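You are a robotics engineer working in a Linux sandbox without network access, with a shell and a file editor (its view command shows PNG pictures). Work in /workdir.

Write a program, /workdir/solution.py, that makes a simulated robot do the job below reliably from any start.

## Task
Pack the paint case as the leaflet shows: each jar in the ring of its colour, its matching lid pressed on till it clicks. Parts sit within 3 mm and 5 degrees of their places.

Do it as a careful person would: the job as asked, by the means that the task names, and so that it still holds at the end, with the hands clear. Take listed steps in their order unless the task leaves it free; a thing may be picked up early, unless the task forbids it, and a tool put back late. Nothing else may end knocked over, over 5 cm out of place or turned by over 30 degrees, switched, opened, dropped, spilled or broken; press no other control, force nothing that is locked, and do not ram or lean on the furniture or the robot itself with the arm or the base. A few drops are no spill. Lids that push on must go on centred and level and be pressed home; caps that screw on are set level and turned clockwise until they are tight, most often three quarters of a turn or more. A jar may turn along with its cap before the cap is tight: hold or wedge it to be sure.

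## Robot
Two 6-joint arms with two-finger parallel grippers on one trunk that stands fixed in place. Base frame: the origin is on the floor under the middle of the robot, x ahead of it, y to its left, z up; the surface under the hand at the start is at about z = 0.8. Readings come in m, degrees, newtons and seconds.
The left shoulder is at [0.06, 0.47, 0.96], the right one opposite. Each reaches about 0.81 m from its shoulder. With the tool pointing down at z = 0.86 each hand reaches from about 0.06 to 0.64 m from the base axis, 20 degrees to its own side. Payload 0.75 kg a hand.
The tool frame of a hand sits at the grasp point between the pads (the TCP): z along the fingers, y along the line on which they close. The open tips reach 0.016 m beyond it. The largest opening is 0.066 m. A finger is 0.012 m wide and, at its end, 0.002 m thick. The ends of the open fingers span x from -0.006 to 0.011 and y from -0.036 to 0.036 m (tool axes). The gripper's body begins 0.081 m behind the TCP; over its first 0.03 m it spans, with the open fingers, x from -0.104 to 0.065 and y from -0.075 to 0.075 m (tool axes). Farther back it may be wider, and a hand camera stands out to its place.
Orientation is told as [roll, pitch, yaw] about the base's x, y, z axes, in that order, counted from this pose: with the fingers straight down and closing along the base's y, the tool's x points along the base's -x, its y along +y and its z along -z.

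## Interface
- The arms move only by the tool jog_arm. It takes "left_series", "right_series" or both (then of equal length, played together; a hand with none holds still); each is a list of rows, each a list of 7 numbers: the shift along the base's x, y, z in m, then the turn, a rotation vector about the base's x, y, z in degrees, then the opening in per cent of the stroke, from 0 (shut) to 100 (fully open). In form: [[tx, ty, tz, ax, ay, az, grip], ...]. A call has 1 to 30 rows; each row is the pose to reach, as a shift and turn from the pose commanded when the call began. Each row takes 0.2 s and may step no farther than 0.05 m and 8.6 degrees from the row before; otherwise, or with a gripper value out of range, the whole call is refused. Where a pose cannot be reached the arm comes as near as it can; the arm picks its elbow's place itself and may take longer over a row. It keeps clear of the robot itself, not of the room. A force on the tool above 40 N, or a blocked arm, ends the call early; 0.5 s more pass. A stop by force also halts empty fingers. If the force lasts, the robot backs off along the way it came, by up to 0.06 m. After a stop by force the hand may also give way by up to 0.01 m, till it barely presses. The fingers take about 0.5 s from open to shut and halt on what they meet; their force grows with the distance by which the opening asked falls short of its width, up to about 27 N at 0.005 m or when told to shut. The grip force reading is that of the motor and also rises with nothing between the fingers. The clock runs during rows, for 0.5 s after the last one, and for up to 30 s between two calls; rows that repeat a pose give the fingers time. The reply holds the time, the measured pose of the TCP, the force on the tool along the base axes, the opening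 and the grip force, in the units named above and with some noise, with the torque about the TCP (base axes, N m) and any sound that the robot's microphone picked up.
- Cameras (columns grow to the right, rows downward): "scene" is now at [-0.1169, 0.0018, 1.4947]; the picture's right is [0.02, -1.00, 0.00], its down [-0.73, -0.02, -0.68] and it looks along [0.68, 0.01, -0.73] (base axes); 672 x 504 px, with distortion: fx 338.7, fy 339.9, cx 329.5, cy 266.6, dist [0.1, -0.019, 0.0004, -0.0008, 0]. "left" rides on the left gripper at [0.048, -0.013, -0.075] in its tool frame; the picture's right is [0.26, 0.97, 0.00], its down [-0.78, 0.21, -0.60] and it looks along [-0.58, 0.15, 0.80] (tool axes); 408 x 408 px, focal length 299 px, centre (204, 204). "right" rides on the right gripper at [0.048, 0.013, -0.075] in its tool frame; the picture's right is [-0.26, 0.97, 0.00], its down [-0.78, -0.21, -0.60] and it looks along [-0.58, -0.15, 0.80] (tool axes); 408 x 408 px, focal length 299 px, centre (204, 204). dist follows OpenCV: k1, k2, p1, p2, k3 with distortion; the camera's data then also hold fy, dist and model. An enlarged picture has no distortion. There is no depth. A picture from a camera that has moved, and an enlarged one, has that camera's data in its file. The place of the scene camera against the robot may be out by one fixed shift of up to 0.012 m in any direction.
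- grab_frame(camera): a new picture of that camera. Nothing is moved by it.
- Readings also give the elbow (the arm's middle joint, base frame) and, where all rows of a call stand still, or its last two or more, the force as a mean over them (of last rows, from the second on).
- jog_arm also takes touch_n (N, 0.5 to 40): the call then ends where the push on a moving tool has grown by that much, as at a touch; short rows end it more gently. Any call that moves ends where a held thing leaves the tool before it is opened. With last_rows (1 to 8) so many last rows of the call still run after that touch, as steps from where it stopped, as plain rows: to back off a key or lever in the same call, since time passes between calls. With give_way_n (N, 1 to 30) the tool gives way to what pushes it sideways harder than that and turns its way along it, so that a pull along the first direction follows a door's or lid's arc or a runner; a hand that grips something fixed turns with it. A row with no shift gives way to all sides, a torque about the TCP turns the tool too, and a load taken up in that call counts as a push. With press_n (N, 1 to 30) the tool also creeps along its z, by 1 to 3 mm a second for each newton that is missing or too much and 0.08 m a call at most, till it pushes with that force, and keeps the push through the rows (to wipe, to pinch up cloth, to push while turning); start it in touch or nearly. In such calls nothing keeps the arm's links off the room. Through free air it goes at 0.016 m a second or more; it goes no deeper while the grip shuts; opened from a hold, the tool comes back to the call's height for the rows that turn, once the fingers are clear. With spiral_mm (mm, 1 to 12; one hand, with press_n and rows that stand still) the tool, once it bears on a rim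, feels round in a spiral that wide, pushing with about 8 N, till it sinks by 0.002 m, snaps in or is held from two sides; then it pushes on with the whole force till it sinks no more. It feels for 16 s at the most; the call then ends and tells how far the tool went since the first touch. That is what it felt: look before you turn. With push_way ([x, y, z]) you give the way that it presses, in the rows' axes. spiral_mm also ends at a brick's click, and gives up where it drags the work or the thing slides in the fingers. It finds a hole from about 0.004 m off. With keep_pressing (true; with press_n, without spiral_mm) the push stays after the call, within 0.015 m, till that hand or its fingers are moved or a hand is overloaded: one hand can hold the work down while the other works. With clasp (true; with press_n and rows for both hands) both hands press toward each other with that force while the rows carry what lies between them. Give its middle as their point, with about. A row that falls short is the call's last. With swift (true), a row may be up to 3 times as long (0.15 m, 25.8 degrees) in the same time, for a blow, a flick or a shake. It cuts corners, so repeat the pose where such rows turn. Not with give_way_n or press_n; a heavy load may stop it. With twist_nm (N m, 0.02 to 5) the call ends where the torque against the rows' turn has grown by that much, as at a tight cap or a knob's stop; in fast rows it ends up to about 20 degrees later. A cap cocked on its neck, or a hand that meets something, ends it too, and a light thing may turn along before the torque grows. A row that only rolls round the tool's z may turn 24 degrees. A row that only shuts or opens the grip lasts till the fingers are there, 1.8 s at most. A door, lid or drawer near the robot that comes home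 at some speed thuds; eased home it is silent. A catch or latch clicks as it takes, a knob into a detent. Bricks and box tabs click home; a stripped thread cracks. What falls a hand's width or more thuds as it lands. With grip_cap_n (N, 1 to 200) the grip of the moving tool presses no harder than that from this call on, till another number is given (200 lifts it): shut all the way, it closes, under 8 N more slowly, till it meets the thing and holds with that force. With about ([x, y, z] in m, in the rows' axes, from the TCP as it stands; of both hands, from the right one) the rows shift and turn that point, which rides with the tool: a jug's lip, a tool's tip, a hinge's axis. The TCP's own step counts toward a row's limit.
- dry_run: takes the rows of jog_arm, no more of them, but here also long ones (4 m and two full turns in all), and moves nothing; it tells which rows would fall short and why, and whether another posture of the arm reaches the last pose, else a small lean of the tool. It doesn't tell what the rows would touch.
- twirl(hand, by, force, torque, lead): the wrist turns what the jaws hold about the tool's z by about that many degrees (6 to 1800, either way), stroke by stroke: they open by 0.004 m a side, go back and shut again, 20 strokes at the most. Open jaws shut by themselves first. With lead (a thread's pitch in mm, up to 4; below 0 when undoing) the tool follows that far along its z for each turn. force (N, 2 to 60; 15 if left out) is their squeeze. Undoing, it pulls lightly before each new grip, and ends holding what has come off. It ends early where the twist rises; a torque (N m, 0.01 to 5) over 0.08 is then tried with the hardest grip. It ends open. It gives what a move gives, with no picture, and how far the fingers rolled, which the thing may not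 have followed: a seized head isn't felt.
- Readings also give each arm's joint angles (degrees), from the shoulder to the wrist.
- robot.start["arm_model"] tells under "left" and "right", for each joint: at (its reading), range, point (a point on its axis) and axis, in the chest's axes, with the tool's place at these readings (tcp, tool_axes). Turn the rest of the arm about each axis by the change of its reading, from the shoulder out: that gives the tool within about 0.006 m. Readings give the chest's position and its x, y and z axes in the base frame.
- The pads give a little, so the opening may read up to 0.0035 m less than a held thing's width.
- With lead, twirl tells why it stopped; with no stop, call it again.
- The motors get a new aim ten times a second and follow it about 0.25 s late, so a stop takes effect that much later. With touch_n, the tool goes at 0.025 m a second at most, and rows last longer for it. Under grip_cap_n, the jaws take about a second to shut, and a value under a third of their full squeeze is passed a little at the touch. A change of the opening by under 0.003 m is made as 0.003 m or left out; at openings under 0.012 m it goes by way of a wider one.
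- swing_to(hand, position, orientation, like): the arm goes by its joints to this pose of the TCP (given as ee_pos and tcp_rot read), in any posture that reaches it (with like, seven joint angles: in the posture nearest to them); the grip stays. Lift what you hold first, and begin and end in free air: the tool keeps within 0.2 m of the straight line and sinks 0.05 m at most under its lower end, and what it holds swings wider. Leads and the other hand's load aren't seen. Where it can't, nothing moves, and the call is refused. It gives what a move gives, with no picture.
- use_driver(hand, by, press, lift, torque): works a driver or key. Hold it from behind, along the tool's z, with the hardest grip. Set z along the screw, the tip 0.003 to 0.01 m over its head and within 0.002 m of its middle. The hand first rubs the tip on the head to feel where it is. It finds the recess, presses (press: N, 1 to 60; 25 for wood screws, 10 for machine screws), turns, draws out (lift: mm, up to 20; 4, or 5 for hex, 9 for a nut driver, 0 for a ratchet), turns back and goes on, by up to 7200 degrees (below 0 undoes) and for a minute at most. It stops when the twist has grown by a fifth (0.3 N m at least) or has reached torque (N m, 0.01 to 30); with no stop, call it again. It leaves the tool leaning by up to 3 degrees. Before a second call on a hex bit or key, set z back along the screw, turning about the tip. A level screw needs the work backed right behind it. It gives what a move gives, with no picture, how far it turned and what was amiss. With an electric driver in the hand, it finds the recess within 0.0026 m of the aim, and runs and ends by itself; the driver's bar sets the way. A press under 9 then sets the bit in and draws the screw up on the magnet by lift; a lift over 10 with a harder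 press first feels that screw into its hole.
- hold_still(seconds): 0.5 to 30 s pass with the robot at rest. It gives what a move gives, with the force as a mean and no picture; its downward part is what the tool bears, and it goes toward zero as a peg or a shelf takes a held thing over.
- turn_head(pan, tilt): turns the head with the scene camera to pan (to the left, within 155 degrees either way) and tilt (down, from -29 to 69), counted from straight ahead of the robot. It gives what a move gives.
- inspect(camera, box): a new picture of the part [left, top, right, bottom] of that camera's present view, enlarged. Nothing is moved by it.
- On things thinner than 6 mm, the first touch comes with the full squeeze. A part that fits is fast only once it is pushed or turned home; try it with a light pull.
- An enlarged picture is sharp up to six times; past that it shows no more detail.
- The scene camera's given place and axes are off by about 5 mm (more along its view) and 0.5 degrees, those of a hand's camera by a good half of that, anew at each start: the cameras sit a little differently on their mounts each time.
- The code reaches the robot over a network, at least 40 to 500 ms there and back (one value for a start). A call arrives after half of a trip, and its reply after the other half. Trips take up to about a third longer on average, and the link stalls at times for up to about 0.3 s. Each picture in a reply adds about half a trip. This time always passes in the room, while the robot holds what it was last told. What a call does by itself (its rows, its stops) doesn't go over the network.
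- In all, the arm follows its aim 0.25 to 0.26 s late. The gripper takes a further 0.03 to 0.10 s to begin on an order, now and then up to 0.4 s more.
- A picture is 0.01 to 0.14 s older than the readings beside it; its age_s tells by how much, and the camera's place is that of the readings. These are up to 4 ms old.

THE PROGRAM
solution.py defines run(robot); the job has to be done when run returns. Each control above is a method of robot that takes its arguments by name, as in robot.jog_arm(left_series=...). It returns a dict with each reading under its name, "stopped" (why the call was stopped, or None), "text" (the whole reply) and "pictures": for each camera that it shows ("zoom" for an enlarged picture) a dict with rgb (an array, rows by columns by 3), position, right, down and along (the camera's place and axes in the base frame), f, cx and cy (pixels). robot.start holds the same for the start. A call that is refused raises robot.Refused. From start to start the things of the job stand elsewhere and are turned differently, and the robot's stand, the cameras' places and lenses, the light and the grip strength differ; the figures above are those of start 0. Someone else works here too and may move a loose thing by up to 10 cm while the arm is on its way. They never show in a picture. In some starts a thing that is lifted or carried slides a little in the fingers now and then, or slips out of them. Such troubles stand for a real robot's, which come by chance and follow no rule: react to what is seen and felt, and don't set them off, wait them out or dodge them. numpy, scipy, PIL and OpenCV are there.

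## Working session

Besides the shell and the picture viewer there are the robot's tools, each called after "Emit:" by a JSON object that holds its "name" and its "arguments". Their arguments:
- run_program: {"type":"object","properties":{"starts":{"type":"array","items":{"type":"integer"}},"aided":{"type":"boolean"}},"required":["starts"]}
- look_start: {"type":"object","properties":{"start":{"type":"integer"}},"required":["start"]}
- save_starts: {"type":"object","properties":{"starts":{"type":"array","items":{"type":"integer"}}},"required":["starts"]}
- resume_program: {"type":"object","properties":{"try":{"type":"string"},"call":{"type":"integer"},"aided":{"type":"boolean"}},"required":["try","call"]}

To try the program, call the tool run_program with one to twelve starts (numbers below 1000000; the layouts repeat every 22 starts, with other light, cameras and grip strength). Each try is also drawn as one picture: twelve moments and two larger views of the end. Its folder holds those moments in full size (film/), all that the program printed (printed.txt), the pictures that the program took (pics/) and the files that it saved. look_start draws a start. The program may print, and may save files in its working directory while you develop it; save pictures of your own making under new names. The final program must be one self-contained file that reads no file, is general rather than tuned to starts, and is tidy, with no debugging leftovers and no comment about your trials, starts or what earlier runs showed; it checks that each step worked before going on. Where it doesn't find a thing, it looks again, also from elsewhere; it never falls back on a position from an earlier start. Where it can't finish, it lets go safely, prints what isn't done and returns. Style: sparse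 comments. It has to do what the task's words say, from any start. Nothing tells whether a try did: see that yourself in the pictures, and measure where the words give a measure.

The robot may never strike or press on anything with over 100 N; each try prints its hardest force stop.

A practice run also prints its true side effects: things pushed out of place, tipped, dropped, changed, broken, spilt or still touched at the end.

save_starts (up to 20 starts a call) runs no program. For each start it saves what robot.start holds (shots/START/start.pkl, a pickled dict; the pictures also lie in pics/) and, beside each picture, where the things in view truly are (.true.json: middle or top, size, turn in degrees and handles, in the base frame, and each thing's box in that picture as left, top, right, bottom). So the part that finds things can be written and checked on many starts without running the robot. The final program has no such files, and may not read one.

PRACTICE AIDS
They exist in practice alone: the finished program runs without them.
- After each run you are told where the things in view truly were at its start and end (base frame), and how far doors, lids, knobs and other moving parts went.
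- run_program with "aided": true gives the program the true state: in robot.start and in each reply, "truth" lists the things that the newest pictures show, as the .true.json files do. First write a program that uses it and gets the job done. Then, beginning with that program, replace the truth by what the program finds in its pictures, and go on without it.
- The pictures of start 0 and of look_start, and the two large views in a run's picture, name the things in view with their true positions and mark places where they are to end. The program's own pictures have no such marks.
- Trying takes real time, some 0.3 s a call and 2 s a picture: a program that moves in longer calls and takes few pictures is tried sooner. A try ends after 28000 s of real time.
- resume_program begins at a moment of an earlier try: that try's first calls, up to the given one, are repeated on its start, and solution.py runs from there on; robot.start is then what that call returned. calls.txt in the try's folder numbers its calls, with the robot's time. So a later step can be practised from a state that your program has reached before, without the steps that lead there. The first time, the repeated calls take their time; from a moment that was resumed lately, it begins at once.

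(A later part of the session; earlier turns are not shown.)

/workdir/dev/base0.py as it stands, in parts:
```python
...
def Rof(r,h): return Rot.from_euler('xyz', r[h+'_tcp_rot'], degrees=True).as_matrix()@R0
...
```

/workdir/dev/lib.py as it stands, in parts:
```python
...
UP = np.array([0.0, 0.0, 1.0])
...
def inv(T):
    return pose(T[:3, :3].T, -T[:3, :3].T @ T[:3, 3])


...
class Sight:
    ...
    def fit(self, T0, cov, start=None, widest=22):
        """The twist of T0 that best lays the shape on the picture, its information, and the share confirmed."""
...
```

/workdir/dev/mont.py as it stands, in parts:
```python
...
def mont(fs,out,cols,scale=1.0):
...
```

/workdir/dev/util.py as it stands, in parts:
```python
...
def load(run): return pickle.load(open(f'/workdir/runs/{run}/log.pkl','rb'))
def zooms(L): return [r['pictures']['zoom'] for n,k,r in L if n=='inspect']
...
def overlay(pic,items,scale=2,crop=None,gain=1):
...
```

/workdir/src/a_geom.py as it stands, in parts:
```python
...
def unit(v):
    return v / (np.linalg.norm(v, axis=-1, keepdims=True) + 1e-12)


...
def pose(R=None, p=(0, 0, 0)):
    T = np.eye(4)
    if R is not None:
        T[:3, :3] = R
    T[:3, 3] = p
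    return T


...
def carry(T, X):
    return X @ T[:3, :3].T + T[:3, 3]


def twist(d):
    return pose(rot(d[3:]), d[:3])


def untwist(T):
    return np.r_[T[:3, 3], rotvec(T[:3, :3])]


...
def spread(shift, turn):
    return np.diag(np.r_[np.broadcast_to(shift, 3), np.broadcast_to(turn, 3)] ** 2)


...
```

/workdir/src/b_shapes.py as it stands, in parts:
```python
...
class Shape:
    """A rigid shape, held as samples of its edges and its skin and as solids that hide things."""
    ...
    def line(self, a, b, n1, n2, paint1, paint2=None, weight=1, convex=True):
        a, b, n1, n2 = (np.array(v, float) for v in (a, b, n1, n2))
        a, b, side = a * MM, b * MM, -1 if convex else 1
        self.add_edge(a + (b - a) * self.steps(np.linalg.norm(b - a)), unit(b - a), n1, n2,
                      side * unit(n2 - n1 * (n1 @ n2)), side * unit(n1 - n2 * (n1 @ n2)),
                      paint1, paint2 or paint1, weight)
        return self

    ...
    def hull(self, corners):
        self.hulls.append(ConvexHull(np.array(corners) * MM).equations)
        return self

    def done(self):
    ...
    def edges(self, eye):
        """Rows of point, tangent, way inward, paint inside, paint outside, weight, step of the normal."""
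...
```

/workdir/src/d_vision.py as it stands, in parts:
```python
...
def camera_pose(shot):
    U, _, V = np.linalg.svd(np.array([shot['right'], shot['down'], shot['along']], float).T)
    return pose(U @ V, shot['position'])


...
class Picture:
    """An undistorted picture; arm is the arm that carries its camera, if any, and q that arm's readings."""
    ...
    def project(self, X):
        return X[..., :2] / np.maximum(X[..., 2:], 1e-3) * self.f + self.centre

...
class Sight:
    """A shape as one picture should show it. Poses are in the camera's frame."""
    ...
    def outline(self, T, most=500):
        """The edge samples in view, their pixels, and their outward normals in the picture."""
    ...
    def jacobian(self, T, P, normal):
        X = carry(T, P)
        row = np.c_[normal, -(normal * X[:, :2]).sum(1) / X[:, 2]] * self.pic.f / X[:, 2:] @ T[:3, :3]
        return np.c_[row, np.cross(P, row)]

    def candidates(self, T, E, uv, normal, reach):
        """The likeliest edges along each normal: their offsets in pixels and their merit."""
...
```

```bash
cd /workdir && cat src/d_vision.py dev/util.py dev/base0.py dev/kin0.py dev/t1.py
```

```text
# ---------------------------------------------------------------- pictures

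def camera_pose(shot):
    U, _, V = np.linalg.svd(np.array([shot['right'], shot['down'], shot['along']], float).T)
    return pose(U @ V, shot['position'])


def sample(image, uv):
    uv = (uv - .5).astype(np.float32)
    flat = uv.reshape(-1, 1, 2) if uv.ndim == 2 else uv
    out = cv2.remap(image, flat, None, cv2.INTER_LINEAR, borderMode=cv2.BORDER_REPLICATE)
    return out[:, 0] if uv.ndim == 2 else out


class Picture:
    """An undistorted picture; arm is the arm that carries its camera, if any, and q that arm's readings."""

    def __init__(self, shot, balance=1.0, arm=None, q=None):
        self.f, self.centre = shot['f'], np.array([shot['cx'], shot['cy']])
        self.arm, self.q = arm, q
        self.rgb = cv2.GaussianBlur((shot['rgb'] * np.asarray(balance) / 255).astype(np.float32), (0, 0), .8)
        self.size = np.array(self.rgb.shape[1::-1])
        self.hsv = cv2.cvtColor(self.rgb, cv2.COLOR_RGB2HSV)
        light = np.sqrt(self.rgb + .03)
        self.dx = cv2.Sobel(light, cv2.CV_32F, 1, 0, scale=1 / 8)
        self.dy = cv2.Sobel(light, cv2.CV_32F, 0, 1, scale=1 / 8)

    def project(self, X):
        return X[..., :2] / np.maximum(X[..., 2:], 1e-3) * self.f + self.centre

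    def ray(self, uv):
        d = (np.asarray(uv) - self.centre) / self.f
        return unit(np.concatenate([d, np.ones(d.shape[:-1] + (1,))], -1))

    def holds(self, uv, margin=3):
        return ((uv > margin) & (uv < self.size - margin)).all(-1)

    def colour(self, uv):
        ij = np.clip(uv.astype(int), 0, self.size - 1)
        return self.hsv[ij[..., 1], ij[..., 0]]

    def blend(self, uv):
        return cv2.cvtColor(sample(self.rgb, uv), cv2.COLOR_RGB2HSV)


def stitch(shots):
    """Joins enlarged pictures of one camera at one scale and one exposure."""
    f = float(np.median([s['f'] for s in shots]))
    boxes = np.array([np.r_[-s['cx'], -s['cy'], s['rgb'].shape[1] - s['cx'], s['rgb'].shape[0] - s['cy']]
                      * f / s['f'] for s in shots])
    corner = boxes[:, :2].min(0)
    size = tuple(int(v) for v in boxes[:, 2:].max(0) - corner)
    whole, filled = np.zeros(size[::-1] + (3,), np.float32), np.zeros(size[::-1], bool)
    for i in np.argsort(np.linalg.norm((boxes[:, :2] + boxes[:, 2:]) / 2 - corner - np.array(size) / 2, axis=1)):
        s, k = shots[i], f / shots[i]['f']
        M = np.c_[np.eye(2) * k, (.5 - np.array([s['cx'], s['cy']])) * k - corner - .5]
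        tile = cv2.warpAffine(s['rgb'].astype(np.float32), M, size)
        area = cv2.warpAffine(np.ones(s['rgb'].shape[:2], np.float32), M, size) > .999
        shared = area & filled
        if shared.sum() > 200:
            tile *= whole[shared].mean() / tile[shared].mean()
        whole[area & ~filled] = tile[area & ~filled]
        filled |= area
    return {'rgb': whole, 'f': f, 'cx': -corner[0], 'cy': -corner[1]}


class Sight:
    """A shape as one picture should show it. Poses are in the camera's frame."""

    def __init__(self, pic, shape, up, screens=()):
        self.pic, self.shape, self.up, self.screens = pic, shape, up, screens

    def seen(self, T, P):
        X = carry(T, P)
        ok = (X[:, 2] > .02) & self.pic.holds(self.pic.project(X))
        ok[ok] = ~self.shape.hides(P[ok], inv(T)[:3, 3], .4 * MM)
        for shape, S, slack in self.screens:
            back = inv(S)
            ok[ok] = ~shape.hides(carry(back, X[ok]), back[:3, 3], slack)
        return ok

    def outline(self, T, most=500):
        """The edge samples in view, their pixels, and their outward normals in the picture."""
        E = self.shape.edges(inv(T)[:3, 3])
        E = E[self.seen(T, E[:, :3])]
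        uv = self.pic.project(carry(T, E[:, :3]))
        along, inward = (self.pic.project(carry(T, E[:, :3] + E[:, k:k + 3] * 1e-4)) - uv for k in (3, 6))
        normal = unit(along[:, ::-1] * [1, -1])
        normal *= np.where((normal * inward).sum(1) > 0, -1, 1)[:, None]
        scale = np.linalg.norm(along, axis=1) * self.shape.pitch / 1e-4
        E[:, 11] *= np.minimum(scale / 2.5, 1)
        keep = slice(None) if len(E) <= most else np.linspace(0, len(E) - 1, most).astype(int)
        return E[keep], uv[keep], normal[keep]

    def skin(self, T):
        S = self.shape.patches
        facing = (S[:, 3:6] * unit(inv(T)[:3, 3] - S[:, :3])).sum(1)
        S, facing = S[facing > .15], facing[facing > .15]
        ok = self.seen(T, S[:, :3])
        return self.pic.project(carry(T, S[ok, :3])), S[ok, 6].astype(int), S[ok, 7] * facing[ok]

    def jacobian(self, T, P, normal):
        X = carry(T, P)
        row = np.c_[normal, -(normal * X[:, :2]).sum(1) / X[:, 2]] * self.pic.f / X[:, 2:] @ T[:3, :3]
        return np.c_[row, np.cross(P, row)]

    def candidates(self, T, E, uv, normal, reach):
        """The likeliest edges along each normal: their offsets in pixels and their merit."""
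        pic = self.pic
        t = np.arange(-np.ceil(reach) - 1, np.ceil(reach) + 1.1, .5)
        across, along = normal[:, None], normal[:, None, ::-1] * [1, -1]
        pts = uv[:, None] + across * t[:, None]
        dx, dy = (sum(sample(g, pts + along * k) for k in (-1.2, 0, 1.2)) / 3 for g in (pic.dx, pic.dy))
        slope = dx * across[..., :1] + dy * across[..., 1:]
        g = np.linalg.norm(slope, axis=2)
        askew = np.linalg.norm(dx * along[..., :1] + dy * along[..., 1:], axis=2)
        inside, outside = E[:, 9:10].astype(int), E[:, 10:11].astype(int)
        within, beyond = pic.blend(pts - across * 1.8), pic.blend(pts + across * 1.8)
        fits = np.maximum(likeness(within, inside), likeness(pic.blend(pts - across * 3.5), inside) * .8)
        merit = g ** 2 / (g ** 2 + .012 ** 2) * ramp(askew / (g + 1e-6), .9, .35) * (.2 + .8 * fits)
        merit *= np.where(outside == OUTSIDE, 1 - .3 * likeness(beyond, inside), .3 + .7 * likeness(beyond, outside))
        # Of two faces of one paint, the one that looks upward is the brighter.
        step = (E[:, 12:15] @ T[:3, :3].T @ self.up)[:, None]
        merit *= np.where((inside == outside) & (abs(step) > .4) & (slope.sum(2) * step > 0), .15, 1)
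        merit *= .5 + .5 * g / (cv2.dilate(g.astype(np.float32), np.ones((1, 13), np.uint8)) + 1e-6)
        a, b, c = g[:, :-2], g[:, 1:-1], g[:, 2:]
        merit = (merit * pic.holds(pts, 2))[:, 1:-1] * ((b > a) & (b >= c))
        where = t[1:-1] + .25 * (a - c) / np.minimum(a - 2 * b + c, -1e-9)
        best = np.argsort(-merit, axis=1)[:, :2 + int(reach / 4)]
        merit = np.take_along_axis(merit, best, 1)
        return np.take_along_axis(where, best, 1) * (merit > 0), merit

    def fit(self, T0, cov, start=None, widest=22):
        """The twist of T0 that best lays the shape on the picture, its information, and the share confirmed."""
        prior = np.linalg.inv(cov)
        d = np.zeros(6) if start is None else start
        for stage in range(4):
            T = T0 @ twist(d)
            E, uv, normal = self.outline(T, 500 if stage else 260)
            if len(E) < 15:
                return d, np.zeros((6, 6)), 0.0
            J, weight = self.jacobian(T, E[:, :3], normal), E[:, 11]
            doubt = np.sqrt(np.percentile(np.einsum('ni,ij,nj->n', J, cov, J), 80))
            reach = np.clip(2.7 * doubt + 1, 3, widest) if stage == 0 else (4, 2.5, 2)[stage - 1]
            where, merit = self.candidates(T, E, uv, normal, reach)
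            trust = min(1, 24 / weight.sum())
            steps = np.zeros((1, 6))

            def votes(sigma):
                return merit * np.exp(-.5 * ((where - (steps @ J.T)[..., None]) / sigma) ** 2)

            def worth(sigma):
                return (np.log(votes(sigma).sum(2) + .08) @ weight * trust
                        - .5 * np.einsum('ki,ij,kj->k', d + steps, prior, d + steps))

            sigmas = (1.2, .8, .6) if stage == 1 else (.7, .5, .5)
            if stage == 0:
                rng = np.random.default_rng(0)
                steps = rng.standard_normal((int(60 + 25 * reach), 6)) @ np.linalg.cholesky(cov).T
                steps *= np.linspace(0, 1.4, len(steps))[:, None] ** .5
                wide = max(1.2, reach / 5)
                steps = steps[np.argsort(-worth(wide))[:14]]
                sigmas = np.geomspace(wide, 1, 7)
            for sigma in sigmas:
                v = votes(sigma)
                v /= v.sum(2, keepdims=True) + .08
                w = weight * trust / sigma ** 2
                info = np.einsum('kn,ni,nj->kij', v.sum(2) * w, J, J, optimize=True)
                steps = np.linalg.solve(info + prior, (((v * where).sum(2) * w) @ J - d @ prior)[..., None])[..., 0]
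            best = int(np.argmax(worth(sigmas[-1])))
            d = untwist(twist(d) @ twist(steps[best]))
        blur = np.hypot(.25, .12 * MM * self.pic.f / np.linalg.norm(T[:3, 3]))
        share = np.minimum(votes(.9)[0].sum(1) / .5, 1) @ weight / weight.sum()
        return d, info[0] * (.5 / blur) ** 2 * .6, float(share)

    def painted(self, T):
        """The share of the skin in view that has its colour, and how much skin is in view."""
        uv, paint, weight = self.skin(T)
        if len(uv) == 0:
            return 0.0, 0.0
        return float(likeness(self.pic.colour(uv), paint) @ weight / (weight.sum() + 1e-9)), float(weight.sum())
import sys,pickle; sys.path.insert(0,'/workdir/dev')
from lib import *
from mont import mont
np.set_printoptions(precision=2,suppress=True,linewidth=170)
def load(run): return pickle.load(open(f'/workdir/runs/{run}/log.pkl','rb'))
def zooms(L): return [r['pictures']['zoom'] for n,k,r in L if n=='inspect']
def truth(L):
    T={}
    for n,k,r in L[::-1]:
        for t in r.get('truth',[]): T[t['name'].replace(' pigment','').replace('jar lid','lid').replace('teal stone ','').replace('brown binder ','').replace('white mixing ','').replace('pink brush ','').replace('beech paint ','')]=t
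    return T
def overlay(pic,items,scale=2,crop=None,gain=1):
    im=cv2.resize((np.clip(pic.rgb*gain,0,1)*255).astype('u1'),None,fx=scale,fy=scale,interpolation=cv2.INTER_CUBIC); A=[]
    for sight,T in items:
        E,uv,n=sight.outline(T,3000); A.append(uv)
        for u in uv: cv2.circle(im,tuple(((u*scale-.5)*16).astype(int)),12,(0,255,255),-1,cv2.LINE_AA,4)
    if crop is not None and len(np.vstack(A)):
        A=np.vstack(A); lo=np.maximum((A.min(0)-crop)*scale,0).astype(int); hi=((A.max(0)+crop)*scale).astype(int); im=im[lo[1]:hi[1],lo[0]:hi[0]]
    return im
import numpy as np, pickle
from scipy.spatial.transform import Rotation as Rot
R0 = np.diag([-1.,1,-1])
LOG=[]
def Rof(r,h): return Rot.from_euler('xyz', r[h+'_tcp_rot'], degrees=True).as_matrix()@R0
def tool(yaw, lean=0, side=0):
    return Rot.from_euler('z',yaw,degrees=True).as_matrix()@Rot.from_euler('y',-lean,degrees=True).as_matrix()@Rot.from_euler('x',side,degrees=True).as_matrix()@R0
class B:
    def __init__(s, robot):
        s.robot=robot; s.r=robot.start; s.grip={'left':100,'right':100}
        LOG.append(('start',{},s.r))
    def call(s,name,**k):
        r=getattr(s.robot,name)(**k)
        LOG.append((name,k,r))
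        if 'left_ee_pos' in r: s.r=r
        return r
    def rel(s,h,d,rv=(0,0,0),step=0.03,astep=7,hold=0,**k):
        d=np.array(d,float); rv=np.array(rv,float)
        n=int(max(1,np.ceil(np.linalg.norm(d)/step),np.ceil(np.linalg.norm(rv)/astep)))
        rows=[[*map(float,d*(i+1)/n),*map(float,rv*(i+1)/n),s.grip[h]] for i in range(n)]
        rows+= [rows[-1]]*hold
        return s.call('jog_arm',**{h+'_series':rows},**k)
    def go(s,h,p,R,it=2,**k):
        for i in range(it):
            d=np.array(p)-s.r[h+'_ee_pos']; rv=Rot.from_matrix(R@Rof(s.r,h).T).as_rotvec(degrees=True)
            r=s.rel(h,d,rv,**k)
        return r
    def zoom(s,X,half):
        p=s.robot.start['pictures']['scene']
        d=np.array(X)-p['position']; z=d@p['along']; x=d@p['right']/z; y=d@p['down']/z
        r2=x*x+y*y; k=1+p['dist'][0]*r2+p['dist'][1]*r2*r2
        u=p['cx']+p['f']*x*k; v=p['cy']+p['fy']*y*k; w=half/z*p['f']
        return s.call('inspect',camera='scene',box=[float(u-w),float(v-.75*w),float(u+w),float(v+.75*w)])
    def save(s): pickle.dump(LOG,open('log.pkl','wb'))
import numpy as np
from scipy.spatial.transform import Rotation as Rot
def rz(a): c,s=np.cos(a),np.sin(a); return np.array([[c,-s,0],[s,c,0],[0,0,1]])
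def ry(a): c,s=np.cos(a),np.sin(a); return np.array([[c,0,s],[0,1,0],[-s,0,c]])
def fk(h,q,L=0.1997):
    s=-1 if h=='left' else 1
    p=np.array([.06,-.47*s,.96]); R=rz(s*q[0])@ry(q[1]); p=p+R@[.06,0,.3]; R=R@ry(q[2]); p=p+R@[0,0,.3]
    R=R@rz(s*q[3])@ry(q[4]); p=p+R@[0,0,L]; return R@rz(s*q[5]),p
def q6(j): return np.radians(np.delete(j,2))
def jac(h,q):
    R,p=fk(h,q); J=np.zeros((6,6))
    for i in range(6):
        R2,p2=fk(h,q+np.eye(6)[i]*1e-6); J[:3,i]=(p2-p)/1e-6; J[3:,i]=Rot.from_matrix(R2@R.T).as_rotvec()/1e-6
    return J
def ik(h,R,p,q):
    for i in range(20):
        R2,p2=fk(h,q); q=q+np.linalg.solve(jac(h,q),np.r_[p-p2,Rot.from_matrix(R@R2.T).as_rotvec()])
    return q
from util import *
import time
L=load('010_start118'); Z=zooms(L); TR=truth(L); C=camera_pose(Z[0])
up=C[:3,:3].T@UP
def tp(n): t=TR[n]; return pose(rz(t['yaw']*DEG),[*t['centre'][:2],t['foot_top_z'][0]])
pic=Picture(Z[0]); s=Sight(pic,case_shape(),up); T=inv(C)@tp('case')
for k in range(2):
    t=time.time(); d,info,sh=s.fit(T,spread(.008,.01) if k==0 else spread(.003,.005),widest=30); T=T@twist(d); print(d*1e3,sh,time.time()-t,np.sqrt(np.diag(np.linalg.inv(info)))*1e3)
C=tp('case')@inv(T); ims=[overlay(pic,[(s,T)],2,10)]
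mont(ims,'/tmp/a.png',1)
sh=dict(tool_shapes()); sh['yellow jar']=jar_shape('yellow'); sh['yellow lid']=lid_shape('yellow'); sh['pale divider']=divider_shape(125,'birch',True); sh['dark divider']=divider_shape(141,'walnut',False)
ims=[]
for n,z in zip(['yellow jar','yellow lid','muller','bottle','cup','soap','pale divider','dark divider'],Z[1:8]+[Z[7]]):
    pic=Picture(z); s=Sight(pic,sh[n],up); T=inv(C)@tp(n)
    d,info,q=s.fit(T,spread([.002,.002,.0003],[.002,.002,.02])); T=T@twist(d); print(n,d*1e3,q,s.painted(T)); im=overlay(pic,[(s,T)],2 if 'div' not in n else 1,10); ims.append(im)
mont(ims,'/tmp/b.png',4,.7)
```

```bash
cd /workdir && ls runs/009_start110 runs/009_start110/film runs/009_start110/pics | head -70; cat solution.py; cat dev/mont.py dev/mos0.py
```

```text
runs/009_start110:
calls.txt
film
film.png
log.pkl
pics
printed.txt
solution.py

runs/009_start110/film:
00_0s.png
01_6s.png
02_6s.png
03_6s.png
04_12s.png
05_17s.png
06_17s.png
07_23s.png
08_30s.png
09_36s.png
10_36s.png
11_38s.png

runs/009_start110/pics:
000_left.json
000_left.png
000_right.json
000_right.png
000_scene.json
000_scene.png
005_scene.json
005_scene.png
006_zoom.json
006_zoom.png
007_zoom.json
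007_zoom.png
008_zoom.json
008_zoom.png
009_zoom.json
009_zoom.png
010_zoom.json
010_zoom.png
011_zoom.json
011_zoom.png
012_zoom.json
012_zoom.png
013_zoom.json
013_zoom.png
014_zoom.json
014_zoom.png
016_left.json
016_left.png
019_left.json
019_left.png
021_left.json
021_left.png
024_left.json
024_left.png
026_left.json
026_left.png
028_left.json
028_left.png
032_right.json
032_right.png
034_right.json
034_right.png
037_right.json
037_right.png
039_right.json
039_right.png
import numpy as np, pickle
from scipy.spatial.transform import Rotation as Rot
R0 = np.diag([-1.,1,-1])
LOG=[]
def Rof(r,h): return Rot.from_euler('xyz', r[h+'_tcp_rot'], degrees=True).as_matrix()@R0
def tool(yaw, lean=0, side=0):
    return Rot.from_euler('z',yaw,degrees=True).as_matrix()@Rot.from_euler('y',-lean,degrees=True).as_matrix()@Rot.from_euler('x',side,degrees=True).as_matrix()@R0
class B:
    def __init__(s, robot):
        s.robot=robot; s.r=robot.start; s.grip={'left':100,'right':100}
        LOG.append(('start',{},s.r))
    def call(s,name,**k):
        r=getattr(s.robot,name)(**k)
        LOG.append((name,k,r))
        if 'left_ee_pos' in r: s.r=r
        return r
    def rel(s,h,d,rv=(0,0,0),step=0.03,astep=7,hold=0,**k):
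        d=np.array(d,float); rv=np.array(rv,float)
        n=int(max(1,np.ceil(np.linalg.norm(d)/step),np.ceil(np.linalg.norm(rv)/astep)))
        rows=[[*map(float,d*(i+1)/n),*map(float,rv*(i+1)/n),s.grip[h]] for i in range(n)]
        rows+= [rows[-1]]*hold
        return s.call('jog_arm',**{h+'_series':rows},**k)
    def go(s,h,p,R,it=2,**k):
        for i in range(it):
            d=np.array(p)-s.r[h+'_ee_pos']; rv=Rot.from_matrix(R@Rof(s.r,h).T).as_rotvec(degrees=True)
            r=s.rel(h,d,rv,**k)
        return r
    def zoom(s,X,half):
        p=s.robot.start['pictures']['scene']
        d=np.array(X)-p['position']; z=d@p['along']; x=d@p['right']/z; y=d@p['down']/z
        r2=x*x+y*y; k=1+p['dist'][0]*r2+p['dist'][1]*r2*r2
        u=p['cx']+p['f']*x*k; v=p['cy']+p['fy']*y*k; w=half/z*p['f']
        return s.call('inspect',camera='scene',box=[float(u-w),float(v-.75*w),float(u+w),float(v+.75*w)])
    def save(s): pickle.dump(LOG,open('log.pkl','wb'))
import numpy as np
from scipy.spatial.transform import Rotation as Rot
def rz(a): c,s=np.cos(a),np.sin(a); return np.array([[c,-s,0],[s,c,0],[0,0,1]])
def ry(a): c,s=np.cos(a),np.sin(a); return np.array([[c,0,s],[0,1,0],[-s,0,c]])
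def fk(h,q,L=0.1997):
    s=-1 if h=='left' else 1
    p=np.array([.06,-.47*s,.96]); R=rz(s*q[0])@ry(q[1]); p=p+R@[.06,0,.3]; R=R@ry(q[2]); p=p+R@[0,0,.3]
    R=R@rz(s*q[3])@ry(q[4]); p=p+R@[0,0,L]; return R@rz(s*q[5]),p
def q6(j): return np.radians(np.delete(j,2))
def jac(h,q):
    R,p=fk(h,q); J=np.zeros((6,6))
    for i in range(6):
        R2,p2=fk(h,q+np.eye(6)[i]*1e-6); J[:3,i]=(p2-p)/1e-6; J[3:,i]=Rot.from_matrix(R2@R.T).as_rotvec()/1e-6
    return J
def ik(h,R,p,q):
    for i in range(20):
        R2,p2=fk(h,q); q=q+np.linalg.solve(jac(h,q),np.r_[p-p2,Rot.from_matrix(R@R2.T).as_rotvec()])
    return q
def run(robot):
    b=B(robot)
    T={t['name']:t for t in robot.start['truth']}; C=np.array(T['beech paint case']['centre'])
    def park(h): sg=1 if h=='left' else -1; b.go(h,[0.30,0.5*sg,1.12],tool(0),it=1,step=.045)
    try:
        park('left'); park('right')
        b.zoom(C,.2)
        for n in ('yellow pigment jar','yellow jar lid','teal stone muller','brown binder bottle','white mixing cup','pink brush soap'): b.zoom(T[n]['centre'],.075)
        b.zoom(T['pale divider']['centre'],.11)
        b.zoom([.63,.35,.84],.2); b.zoom([.4,-.52,.87],.16)
        # gripper shape
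        for yaw,lean in ((0,-40),(90,0),(-90,0)):
            P=np.array([.33,.2,.95]); b.go('left',P,tool(yaw,lean),it=2,step=.045); b.zoom(P-.07*Rof(b.r,'left')[:,2],.16)
        P=np.array([.38,.1,.93]); b.go('left',P,tool(-40,10),it=2)
        for g in (100,80,55,30,10,0):
            b.grip['left']=g; b.rel('left',[0,0,0],hold=3); b.call('grab_frame',camera='left')
    finally: b.save()
import sys,glob
from PIL import Image,ImageDraw
def mont(fs,out,cols,scale=1.0):
    ims=[Image.open(f).convert('RGB') if isinstance(f,str) else Image.fromarray(f) for f in fs]
    w=int(max(i.width for i in ims)*scale); h=int(max(i.height for i in ims)*scale)
    W=Image.new('RGB',(w*cols,h*((len(ims)+cols-1)//cols)))
    for k,(im,f) in enumerate(zip(ims,fs)):
        im=im.resize((int(im.width*scale),int(im.height*scale)),Image.LANCZOS)
        ImageDraw.Draw(im).text((3,3),f.split('/')[-1] if isinstance(f,str) else str(k),fill=(255,255,0))
        W.paste(im,((k%cols)*w,(k//cols)*h))
    W.save(out)
if __name__=='__main__':
    mont(sys.argv[4:],sys.argv[1],int(sys.argv[2]),float(sys.argv[3]))
import pickle,sys,numpy as np,cv2
def mosaic(Z,F=1400):
    b=np.array([[-z['cx']/z['f'],-z['cy']/z['f'],(z['rgb'].shape[1]-z['cx'])/z['f'],(z['rgb'].shape[0]-z['cy'])/z['f']] for z in Z])*F
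    x0,y0=b[:,:2].min(0); x1,y1=b[:,2:].max(0); W,H=int(x1-x0),int(y1-y0); im=np.zeros((H,W,3),np.uint8)
    for z in Z:
        s=F/z['f']; M=np.array([[s,0,(.5-z['cx'])*s-x0-.5],[0,s,(.5-z['cy'])*s-y0-.5]])
        w=cv2.warpAffine(z['rgb'],M,(W,H)); m=cv2.warpAffine(np.ones(z['rgb'].shape[:2],'f4'),M,(W,H))>.999; im[m]=w[m]
    return dict(Z[0],rgb=im,f=F,cx=-x0,cy=-y0)
if __name__=='__main__':
    from PIL import Image
    ims=[]
    for s in sys.argv[1:]:
        L=pickle.load(open(f'runs/009_start{s}/log.pkl','rb'))
        Z=[r['pictures']['zoom'] for n,k,r in L if n=='inspect'][:8]; print([int(z['f']) for z in Z])
        m=mosaic(Z); ims.append(cv2.resize(m['rgb'],(1600,int(1600*m['rgb'].shape[0]/m['rgb'].shape[1])),interpolation=cv2.INTER_AREA))
    Image.fromarray(np.vstack(ims)).save('/tmp/a.png')
```

View /workdir/runs/004_start0/pics/007_zoom.png

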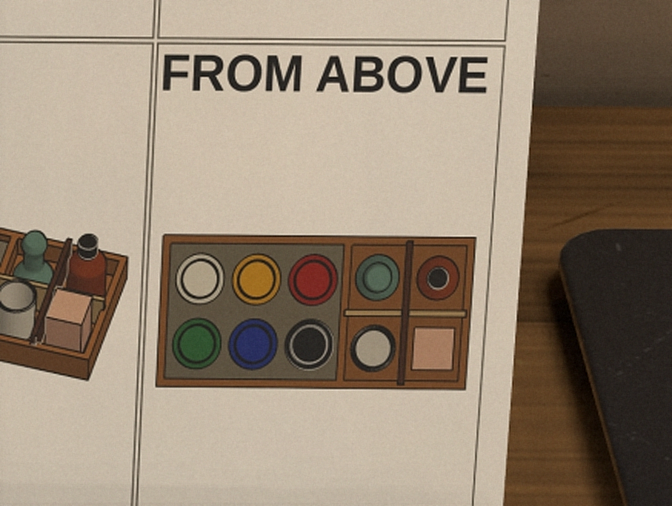

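View /workdir/runs/009_start113/film.png

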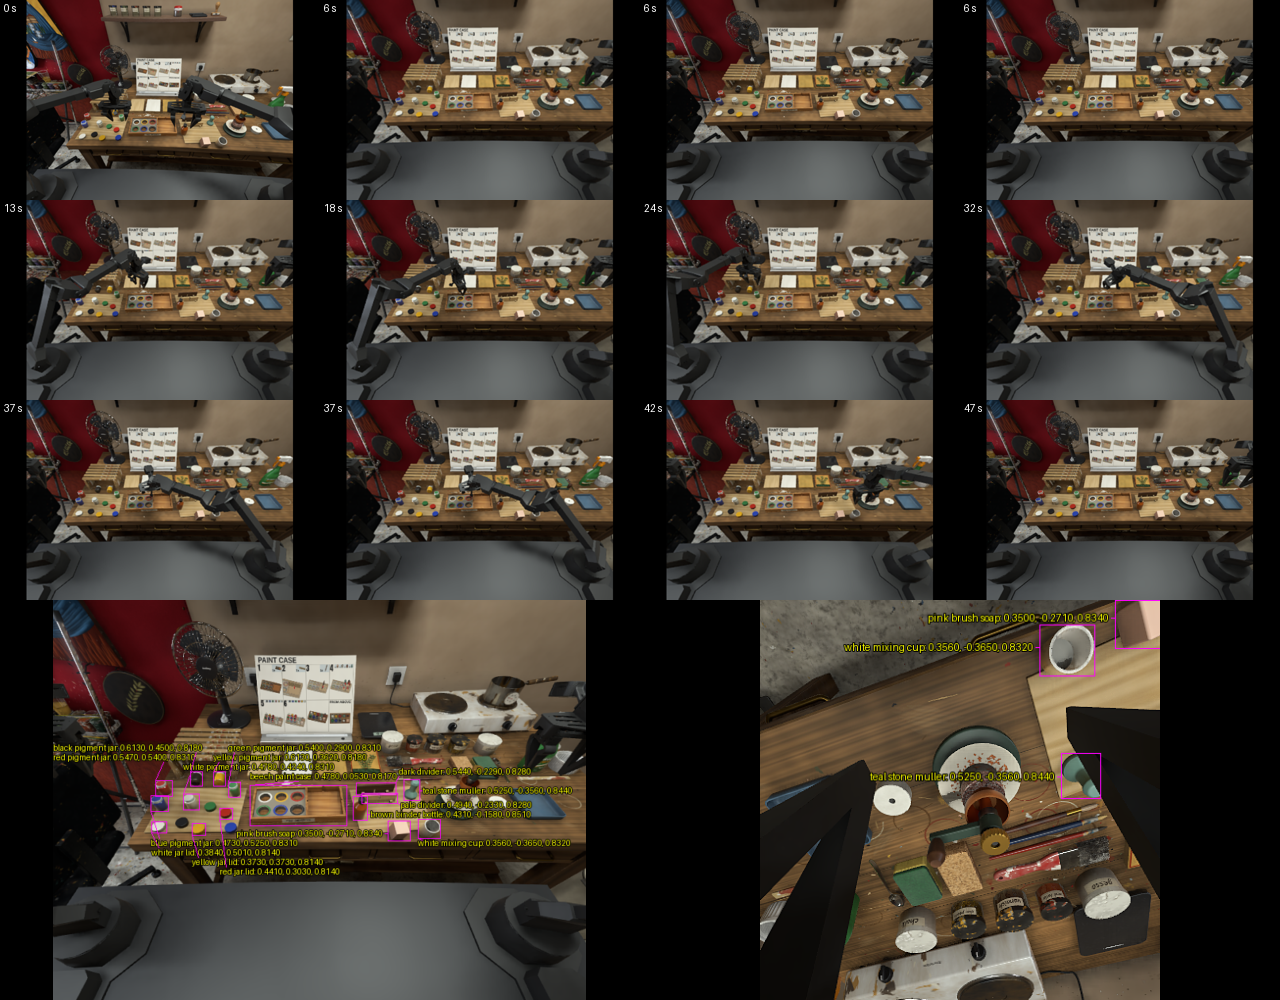

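```bash
cd /workdir/dev && cat > t2.py <<'E'
from util import *
L=load('010_start118')
ims=[]
for i,(n,k,r) in enumerate(L):
    if n=='grab_frame':
        w=L[i-1][2]['left_width']; print(w)
        im=r['pictures']['left']['rgb']
        im=(np.clip((im/255.)**.5*1.2,0,1)*255).astype('u1')
        im=cv2.resize(im,None,fx=1.5,fy=1.5,interpolation=cv2.INTER_CUBIC)
        for g in range(0,408,50):
            cv2.line(im,(int(g*1.5),0),(int(g*1.5),8),(255,255,0)); cv2.line(im,(0,int(g*1.5)),(8,int(g*1.5)),(255,255,0))
        ims.append(im)
mont([ims[0],ims[2],ims[3],ims[5]],'/tmp/a.png',2)
Z=zooms(L)[-3:]
mont([(np.clip((z['rgb']/255.)**.6*1.1,0,1)*255).astype('u1') for z in Z],'/tmp/b.png',2)
E
python3 t2.py
```

```text
0.0659
0.053
0.0359
0.0199
0.0061
0.0
```

View /tmp/a.png

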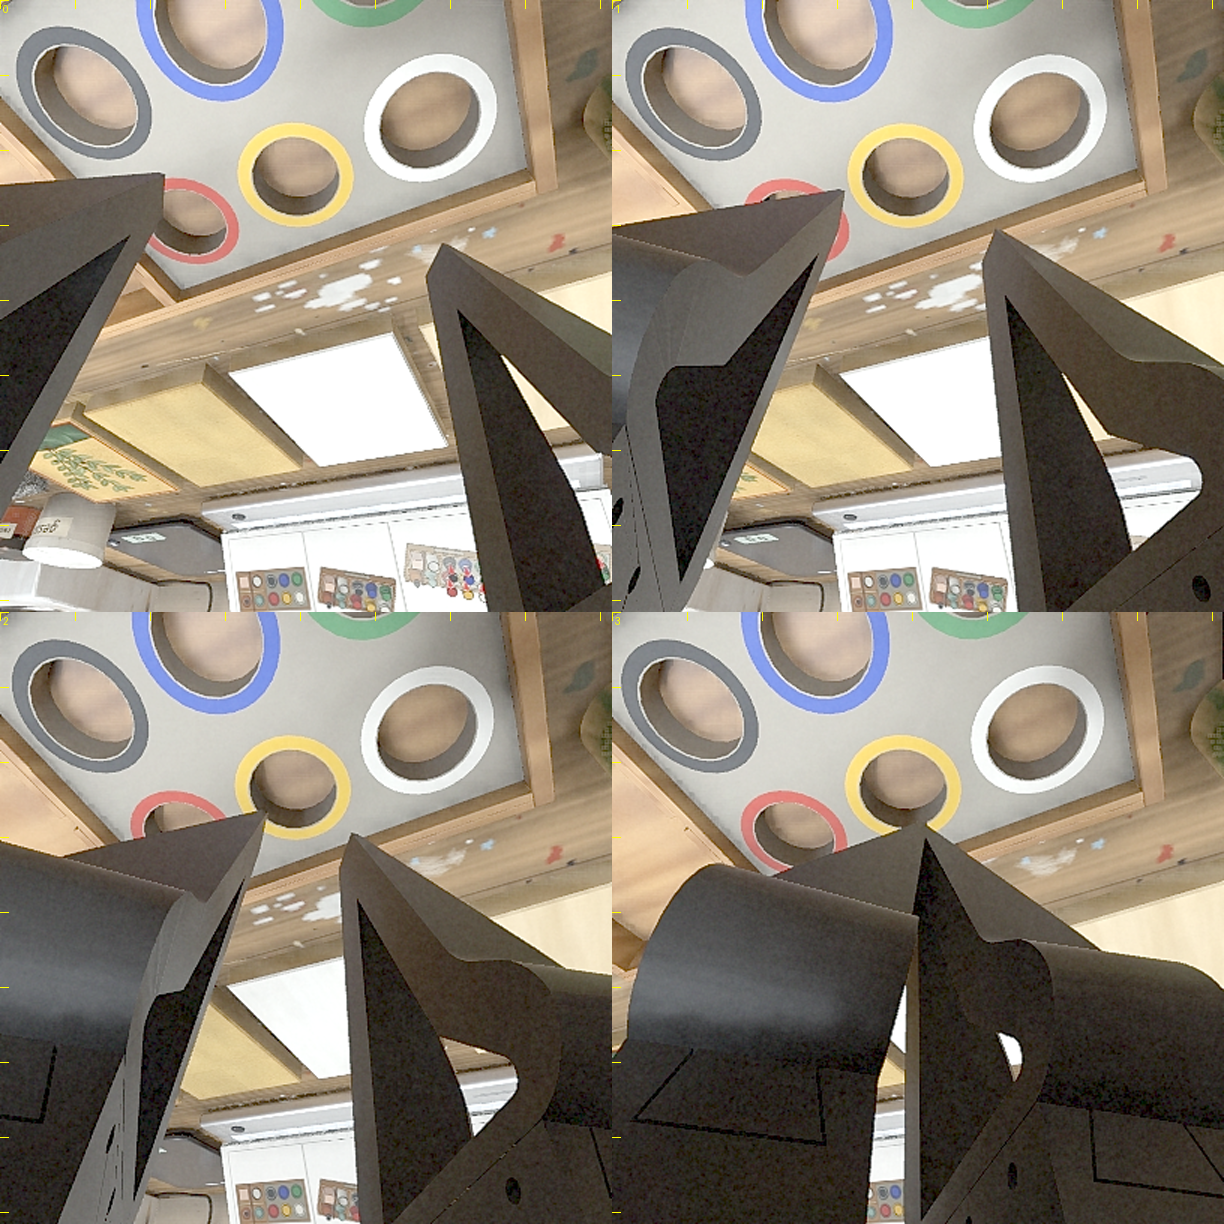

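View /tmp/b.png

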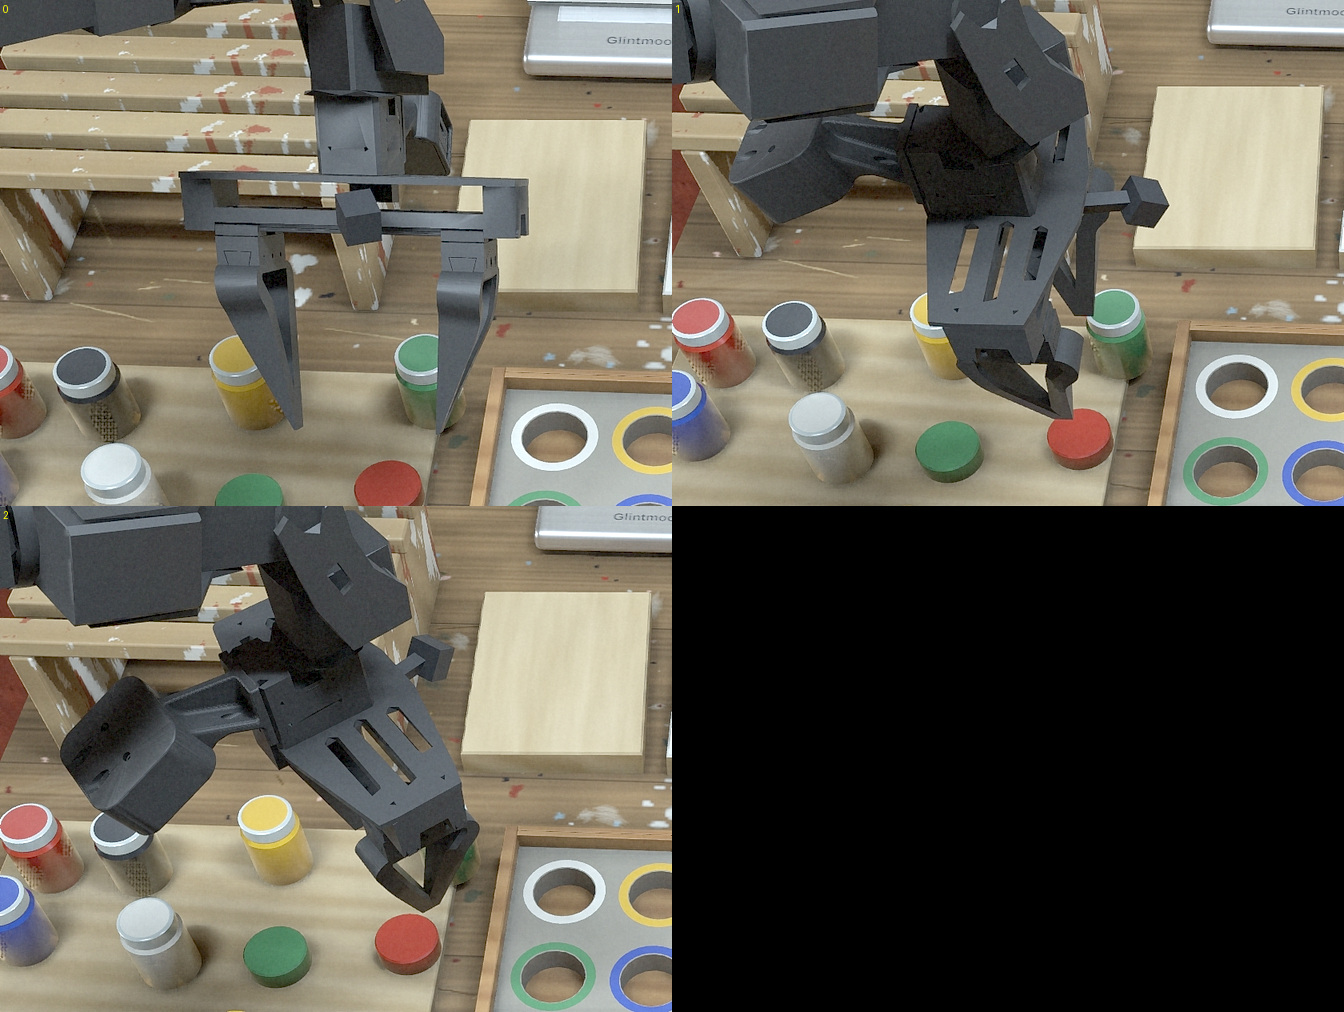

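```bash
cd /workdir/dev && cat > t3.py <<'E'
from util import *
from base0 import Rof
L=load('010_start118')
r=L[0][2]; W=pose(Rof(r,'left'),r['left_ee_pos']); M=inv(W)@camera_pose(r['pictures']['left']); print(M[:3,3]*1e3, M[:3,:3])
p=r['pictures']['left']; print(p['f'],p['cx'],p['cy'])
ws=[65.9,35.9,19.9,0]
def ray(u): return M[:3,:3]@unit(np.array([(u[0]/1.5-p['cx'])/p['f'],(u[1]/1.5-p['cy'])/p['f'],1]))
def tri(side,obs):
    A=np.zeros((3,3));b=np.zeros(3)
    for k,u in obs.items():
        d=ray(u); o=M[:3,3]*1e3-[0,side*ws[k]/2,0]; P=np.eye(3)-np.outer(d,d); A+=P; b+=P@o
    return np.linalg.solve(A,b)
print('A',tri(1,{0:(443,243),1:(385,230),2:(353,222)}))
print('B',tri(1,{0:(427,277),1:(371,263),2:(340,255)}))
print('C',tri(1,{0:(458,309),1:(394,294),2:(358,286)}))
print('D',tri(1,{1:(518,358),2:(465,348),3:(375,328)}))
print('E',tri(-1,{0:(163,174),1:(232,190),2:(267,200)}))
print('E2',tri(-1,{0:(130,236),1:(206,254),2:(245,263)}))
print('F',tri(-1,{1:(133,275),2:(207,289)}))
print('G',tri(-1,{1:(68,581),2:(135,590)}))
print('H',tri(-1,{1:(112,365),2:(186,377)}))
def onplane(k,side,u,y=0):
    d=ray(u); o=M[:3,3]*1e3-[0,side*ws[k]/2,0]; return o+d*(y*side-o[1])/d[1]
for u in ((443,243),(427,277),(487,611),(611,452),(611,375)): print(u,onplane(0,1,u))
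for u in ((385,230),(371,263),(401,611),(518,358),(565,362),(611,420)): print(u,onplane(1,1,u))
for u in ((353,222),(358,611),(465,348),(520,350),(560,420),(545,500)): print(u,onplane(2,1,u))
E
python3 t3.py
```

```text
[ 48.   -13.39 -73.93] [[ 0.25 -0.78 -0.58]
 [ 0.97  0.2   0.15]
 [ 0.   -0.6   0.8 ]]
299.0 204.0 204.0
A [ 5.06 -0.68 22.94]
B [-3.57 -1.4  21.04]
C [-0.53  0.63  4.27]
D [ 19.32   2.21 -35.58]
E [ 6.24 -1.59 21.  ]
E2 [-1.28 -3.48  5.05]
F [ 17.78  -6.96 -32.83]
G [-16.74  -8.38 -50.29]
H [  9.34  -7.25 -38.43]
(443, 243) [ 4.56  0.   24.48]
(427, 277) [-5.41  0.   23.91]
(487, 611) [-20.37   0.   -46.89]
(611, 452) [ 13.16  -0.   -41.69]
(611, 375) [ 19.05   0.   -34.69]
(385, 230) [ 4.06  0.   24.95]
(371, 263) [-5.91  0.   25.4 ]
(401, 611) [-18.68   0.   -48.79]
(518, 358) [ 20.81  -0.   -37.52]
(565, 362) [ 25.47  -0.   -42.86]
(611, 420) [ 26.05   0.   -50.2 ]
(353, 222) [ 3.69  0.   25.9 ]
(358, 611) [-14.54   0.   -50.89]
(465, 348) [ 22.48   0.   -39.93]
(520, 350) [ 28.33   0.   -46.45]
(560, 420) [ 28.36   0.   -53.67]
(545, 500) [ 23.92   0.   -57.08]
```

```bash
cd /workdir/dev && cat > refine.py <<'E'
from util import *
from scipy.spatial import cKDTree
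def refine(make,theta,views,iters=4,sig=3.,verbose=True,reach=3):
    """views: list of [pic,T0,cov,up,arg]"""
    theta=np.array(theta,float); th0=theta.copy(); ds=[None]*len(views)
    for it in range(iters):
        H=np.eye(len(theta))/sig**2; g=(th0-theta)/sig**2; shares=[]; cache={}
        for vi,(pic,T0,cov,up,arg) in enumerate(views):
            if arg not in cache: cache[arg]=[make(theta,arg)]+[make(theta+.2*e,arg) for e in np.eye(len(theta))]
            S=cache[arg]; s=Sight(pic,S[0],up); d,info,q=s.fit(T0,cov,start=ds[vi]); ds[vi]=d; shares.append(q)
            if q<.15: continue
            T=T0@twist(d); E,uv,n=s.outline(T,600); wh,me=s.candidates(T,E,uv,n,reach)
            sc=me*np.exp(-.5*(wh/2.)**2); k=sc.argmax(1); i=np.arange(len(k)); r=wh[i,k]; w=sc[i,k]*E[:,11]; w*=min(1,60/w.sum())/.5**2
            Jt=s.jacobian(T,E[:,:3],n); D=[]
            for S2 in S[1:]:
                E2=S2.edges(inv(T)[:3,3]); j=cKDTree(np.c_[E2[:,:3],E2[:,3:9]*.002]).query(np.c_[E[:,:3],E[:,3:9]*.002])[1]
                dp=E2[j,:3]-E[:,:3]; dp-=E2[j,3:6]*(dp*E2[j,3:6]).sum(1)[:,None]
                dd=((pic.project(carry(T,E[:,:3]+dp))-uv)*n).sum(1)/.2; dd[np.linalg.norm(dp,axis=1)>.0006]=0; D.append(dd)
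            D=np.array(D).T; P=np.linalg.inv(cov)
            A=Jt.T*w@Jt+P; Bm=Jt.T*w@D; Ai=np.linalg.inv(A)
            H+=D.T*w@D-Bm.T@Ai@Bm; g+=D.T*w@r-Bm.T@Ai@(Jt.T*w@r-P@d)
        theta=theta+np.linalg.solve(H,g)
        if verbose: print(it,theta,'share',np.mean(shares).round(2))
    if verbose: print('sd',np.sqrt(np.diag(np.linalg.inv(H))))
    return theta,ds
E
cat > t4.py <<'E'
from refine import *
from base0 import Rof
def fingers(t,w):
    s=Shape(); 
    for v in (-1,1):
        h=w/2
        a,b,c,d=np.array([[t[0],v*(h+t[3]),t[2]],[t[1],v*(h+t[3]),t[2]],[t[0],v*(h+t[3]+t[4]),t[2]],[t[1],v*(h+t[3]+t[4]),t[2]]])
        A,B,C,D=np.array([[t[5],v*(h+t[9]),-35],[t[6],v*(h+t[9]),-35],[t[7],v*(h+t[8]),-35],[t[6],v*(h+t[8]),-35]])
        X,Y,Z=np.eye(3); s.hull([a,b,c,d,A,B,C,D])
        near=unit(np.cross(A-a,C-a)); near*=np.sign(near[0]); far=unit(np.cross(B-b,D-b)); far*=-np.sign(far[0]); out=unit(np.cross(C-c,D-c)); out*=np.sign(out[1])*v
        s.line(c,C,near,out,'black').line(b,B,far,-Y*v,'black').line(a,b,Z,-Y*v,'black').line(a,c,Z,near,'black')
    return s.done()
views=[]
for k in range(0,40):
    st=pickle.load(open(f'/workdir/shots/{k}/start.pkl','rb'))
    for h in ('left','right'):
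        W=pose(Rof(st,h),st[h+'_ee_pos']); C=camera_pose(st['pictures'][h]); pic=Picture(st['pictures'][h]); T=inv(C)@W
        A=np.eye(6); Ti=inv(T); A[:3,:3]=Ti[:3,:3]; A[3:,3:]=Ti[:3,:3]; A[:3,3:]=np.cross(np.eye(3),Ti[:3,3])@Ti[:3,:3]
        views.append([pic,T,A@spread([.003,.003,.004],.005)@A.T,C[:3,:3].T@UP,66])
print(np.mean([inv(v[1])[:3,3] for v in views[::2]],0)*1e3,np.std([inv(v[1])[:3,3] for v in views[::2]],0)*1e3)
th,ds=refine(fingers,[5.5,-5,17,0,1,19,-17,19,19,0],views,iters=5,reach=5)
Ms=np.array([untwist(v[1]@twist(d)@inv(v[1])) for v,d in zip(views,ds)]); print(Ms.mean(0)*1e3,Ms.std(0)*1e3)
P=np.array([inv(v[1]@twist(d))[:3,3] for v,d in zip(views,ds)]); print(P[::2].mean(0)*1e3,P[::2].std(0)*1e3,P[1::2].mean(0)*1e3,P[1::2].std(0)*1e3)
mont([overlay(v[0],[(Sight(v[0],fingers(th,66),v[3]),v[1]@twist(d))],1,gain=1.6) for v,d in list(zip(views,ds))[:6]],'/tmp/a.png',3)
E
time python3 t4.py
```

```text
[ 48.17 -12.61 -73.6 ] [0.93 0.79 0.32]
0 [  8.94  -1.23  14.03  -0.32   1.34  19.   -13.47  19.23  21.66   0.93] share 0.55
1 [  9.71   0.22  12.89  -1.08   1.66  19.   -15.32  19.46  21.14   2.54] share 0.71
2 [ 10.03   0.62  12.35  -1.4    1.57  19.   -16.03  19.81  20.06   3.09] share 0.88
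3 [ 10.02   0.61  12.39  -1.39   1.58  19.   -16.04  19.83  19.99   3.1 ] share 0.88
4 [ 10.02   0.61  12.38  -1.39   1.58  19.   -16.03  19.83  20.01   3.09] share 0.88
sd [0.65 0.78 1.36 0.5  0.07 3.   1.2  0.45 1.1  0.62]
[ 0.21 -0.08 -0.26 -0.2   0.36 -0.06] [1.72 1.72 3.61 1.84 2.8  3.53]
[ 48.1  -12.76 -73.86] [2.28 1.64 2.99] [ 48.15  12.38 -74.52] [2.28 1.5  3.15]
real	0m9.795s
user	0m9.096s
sys	0m0.625s
```

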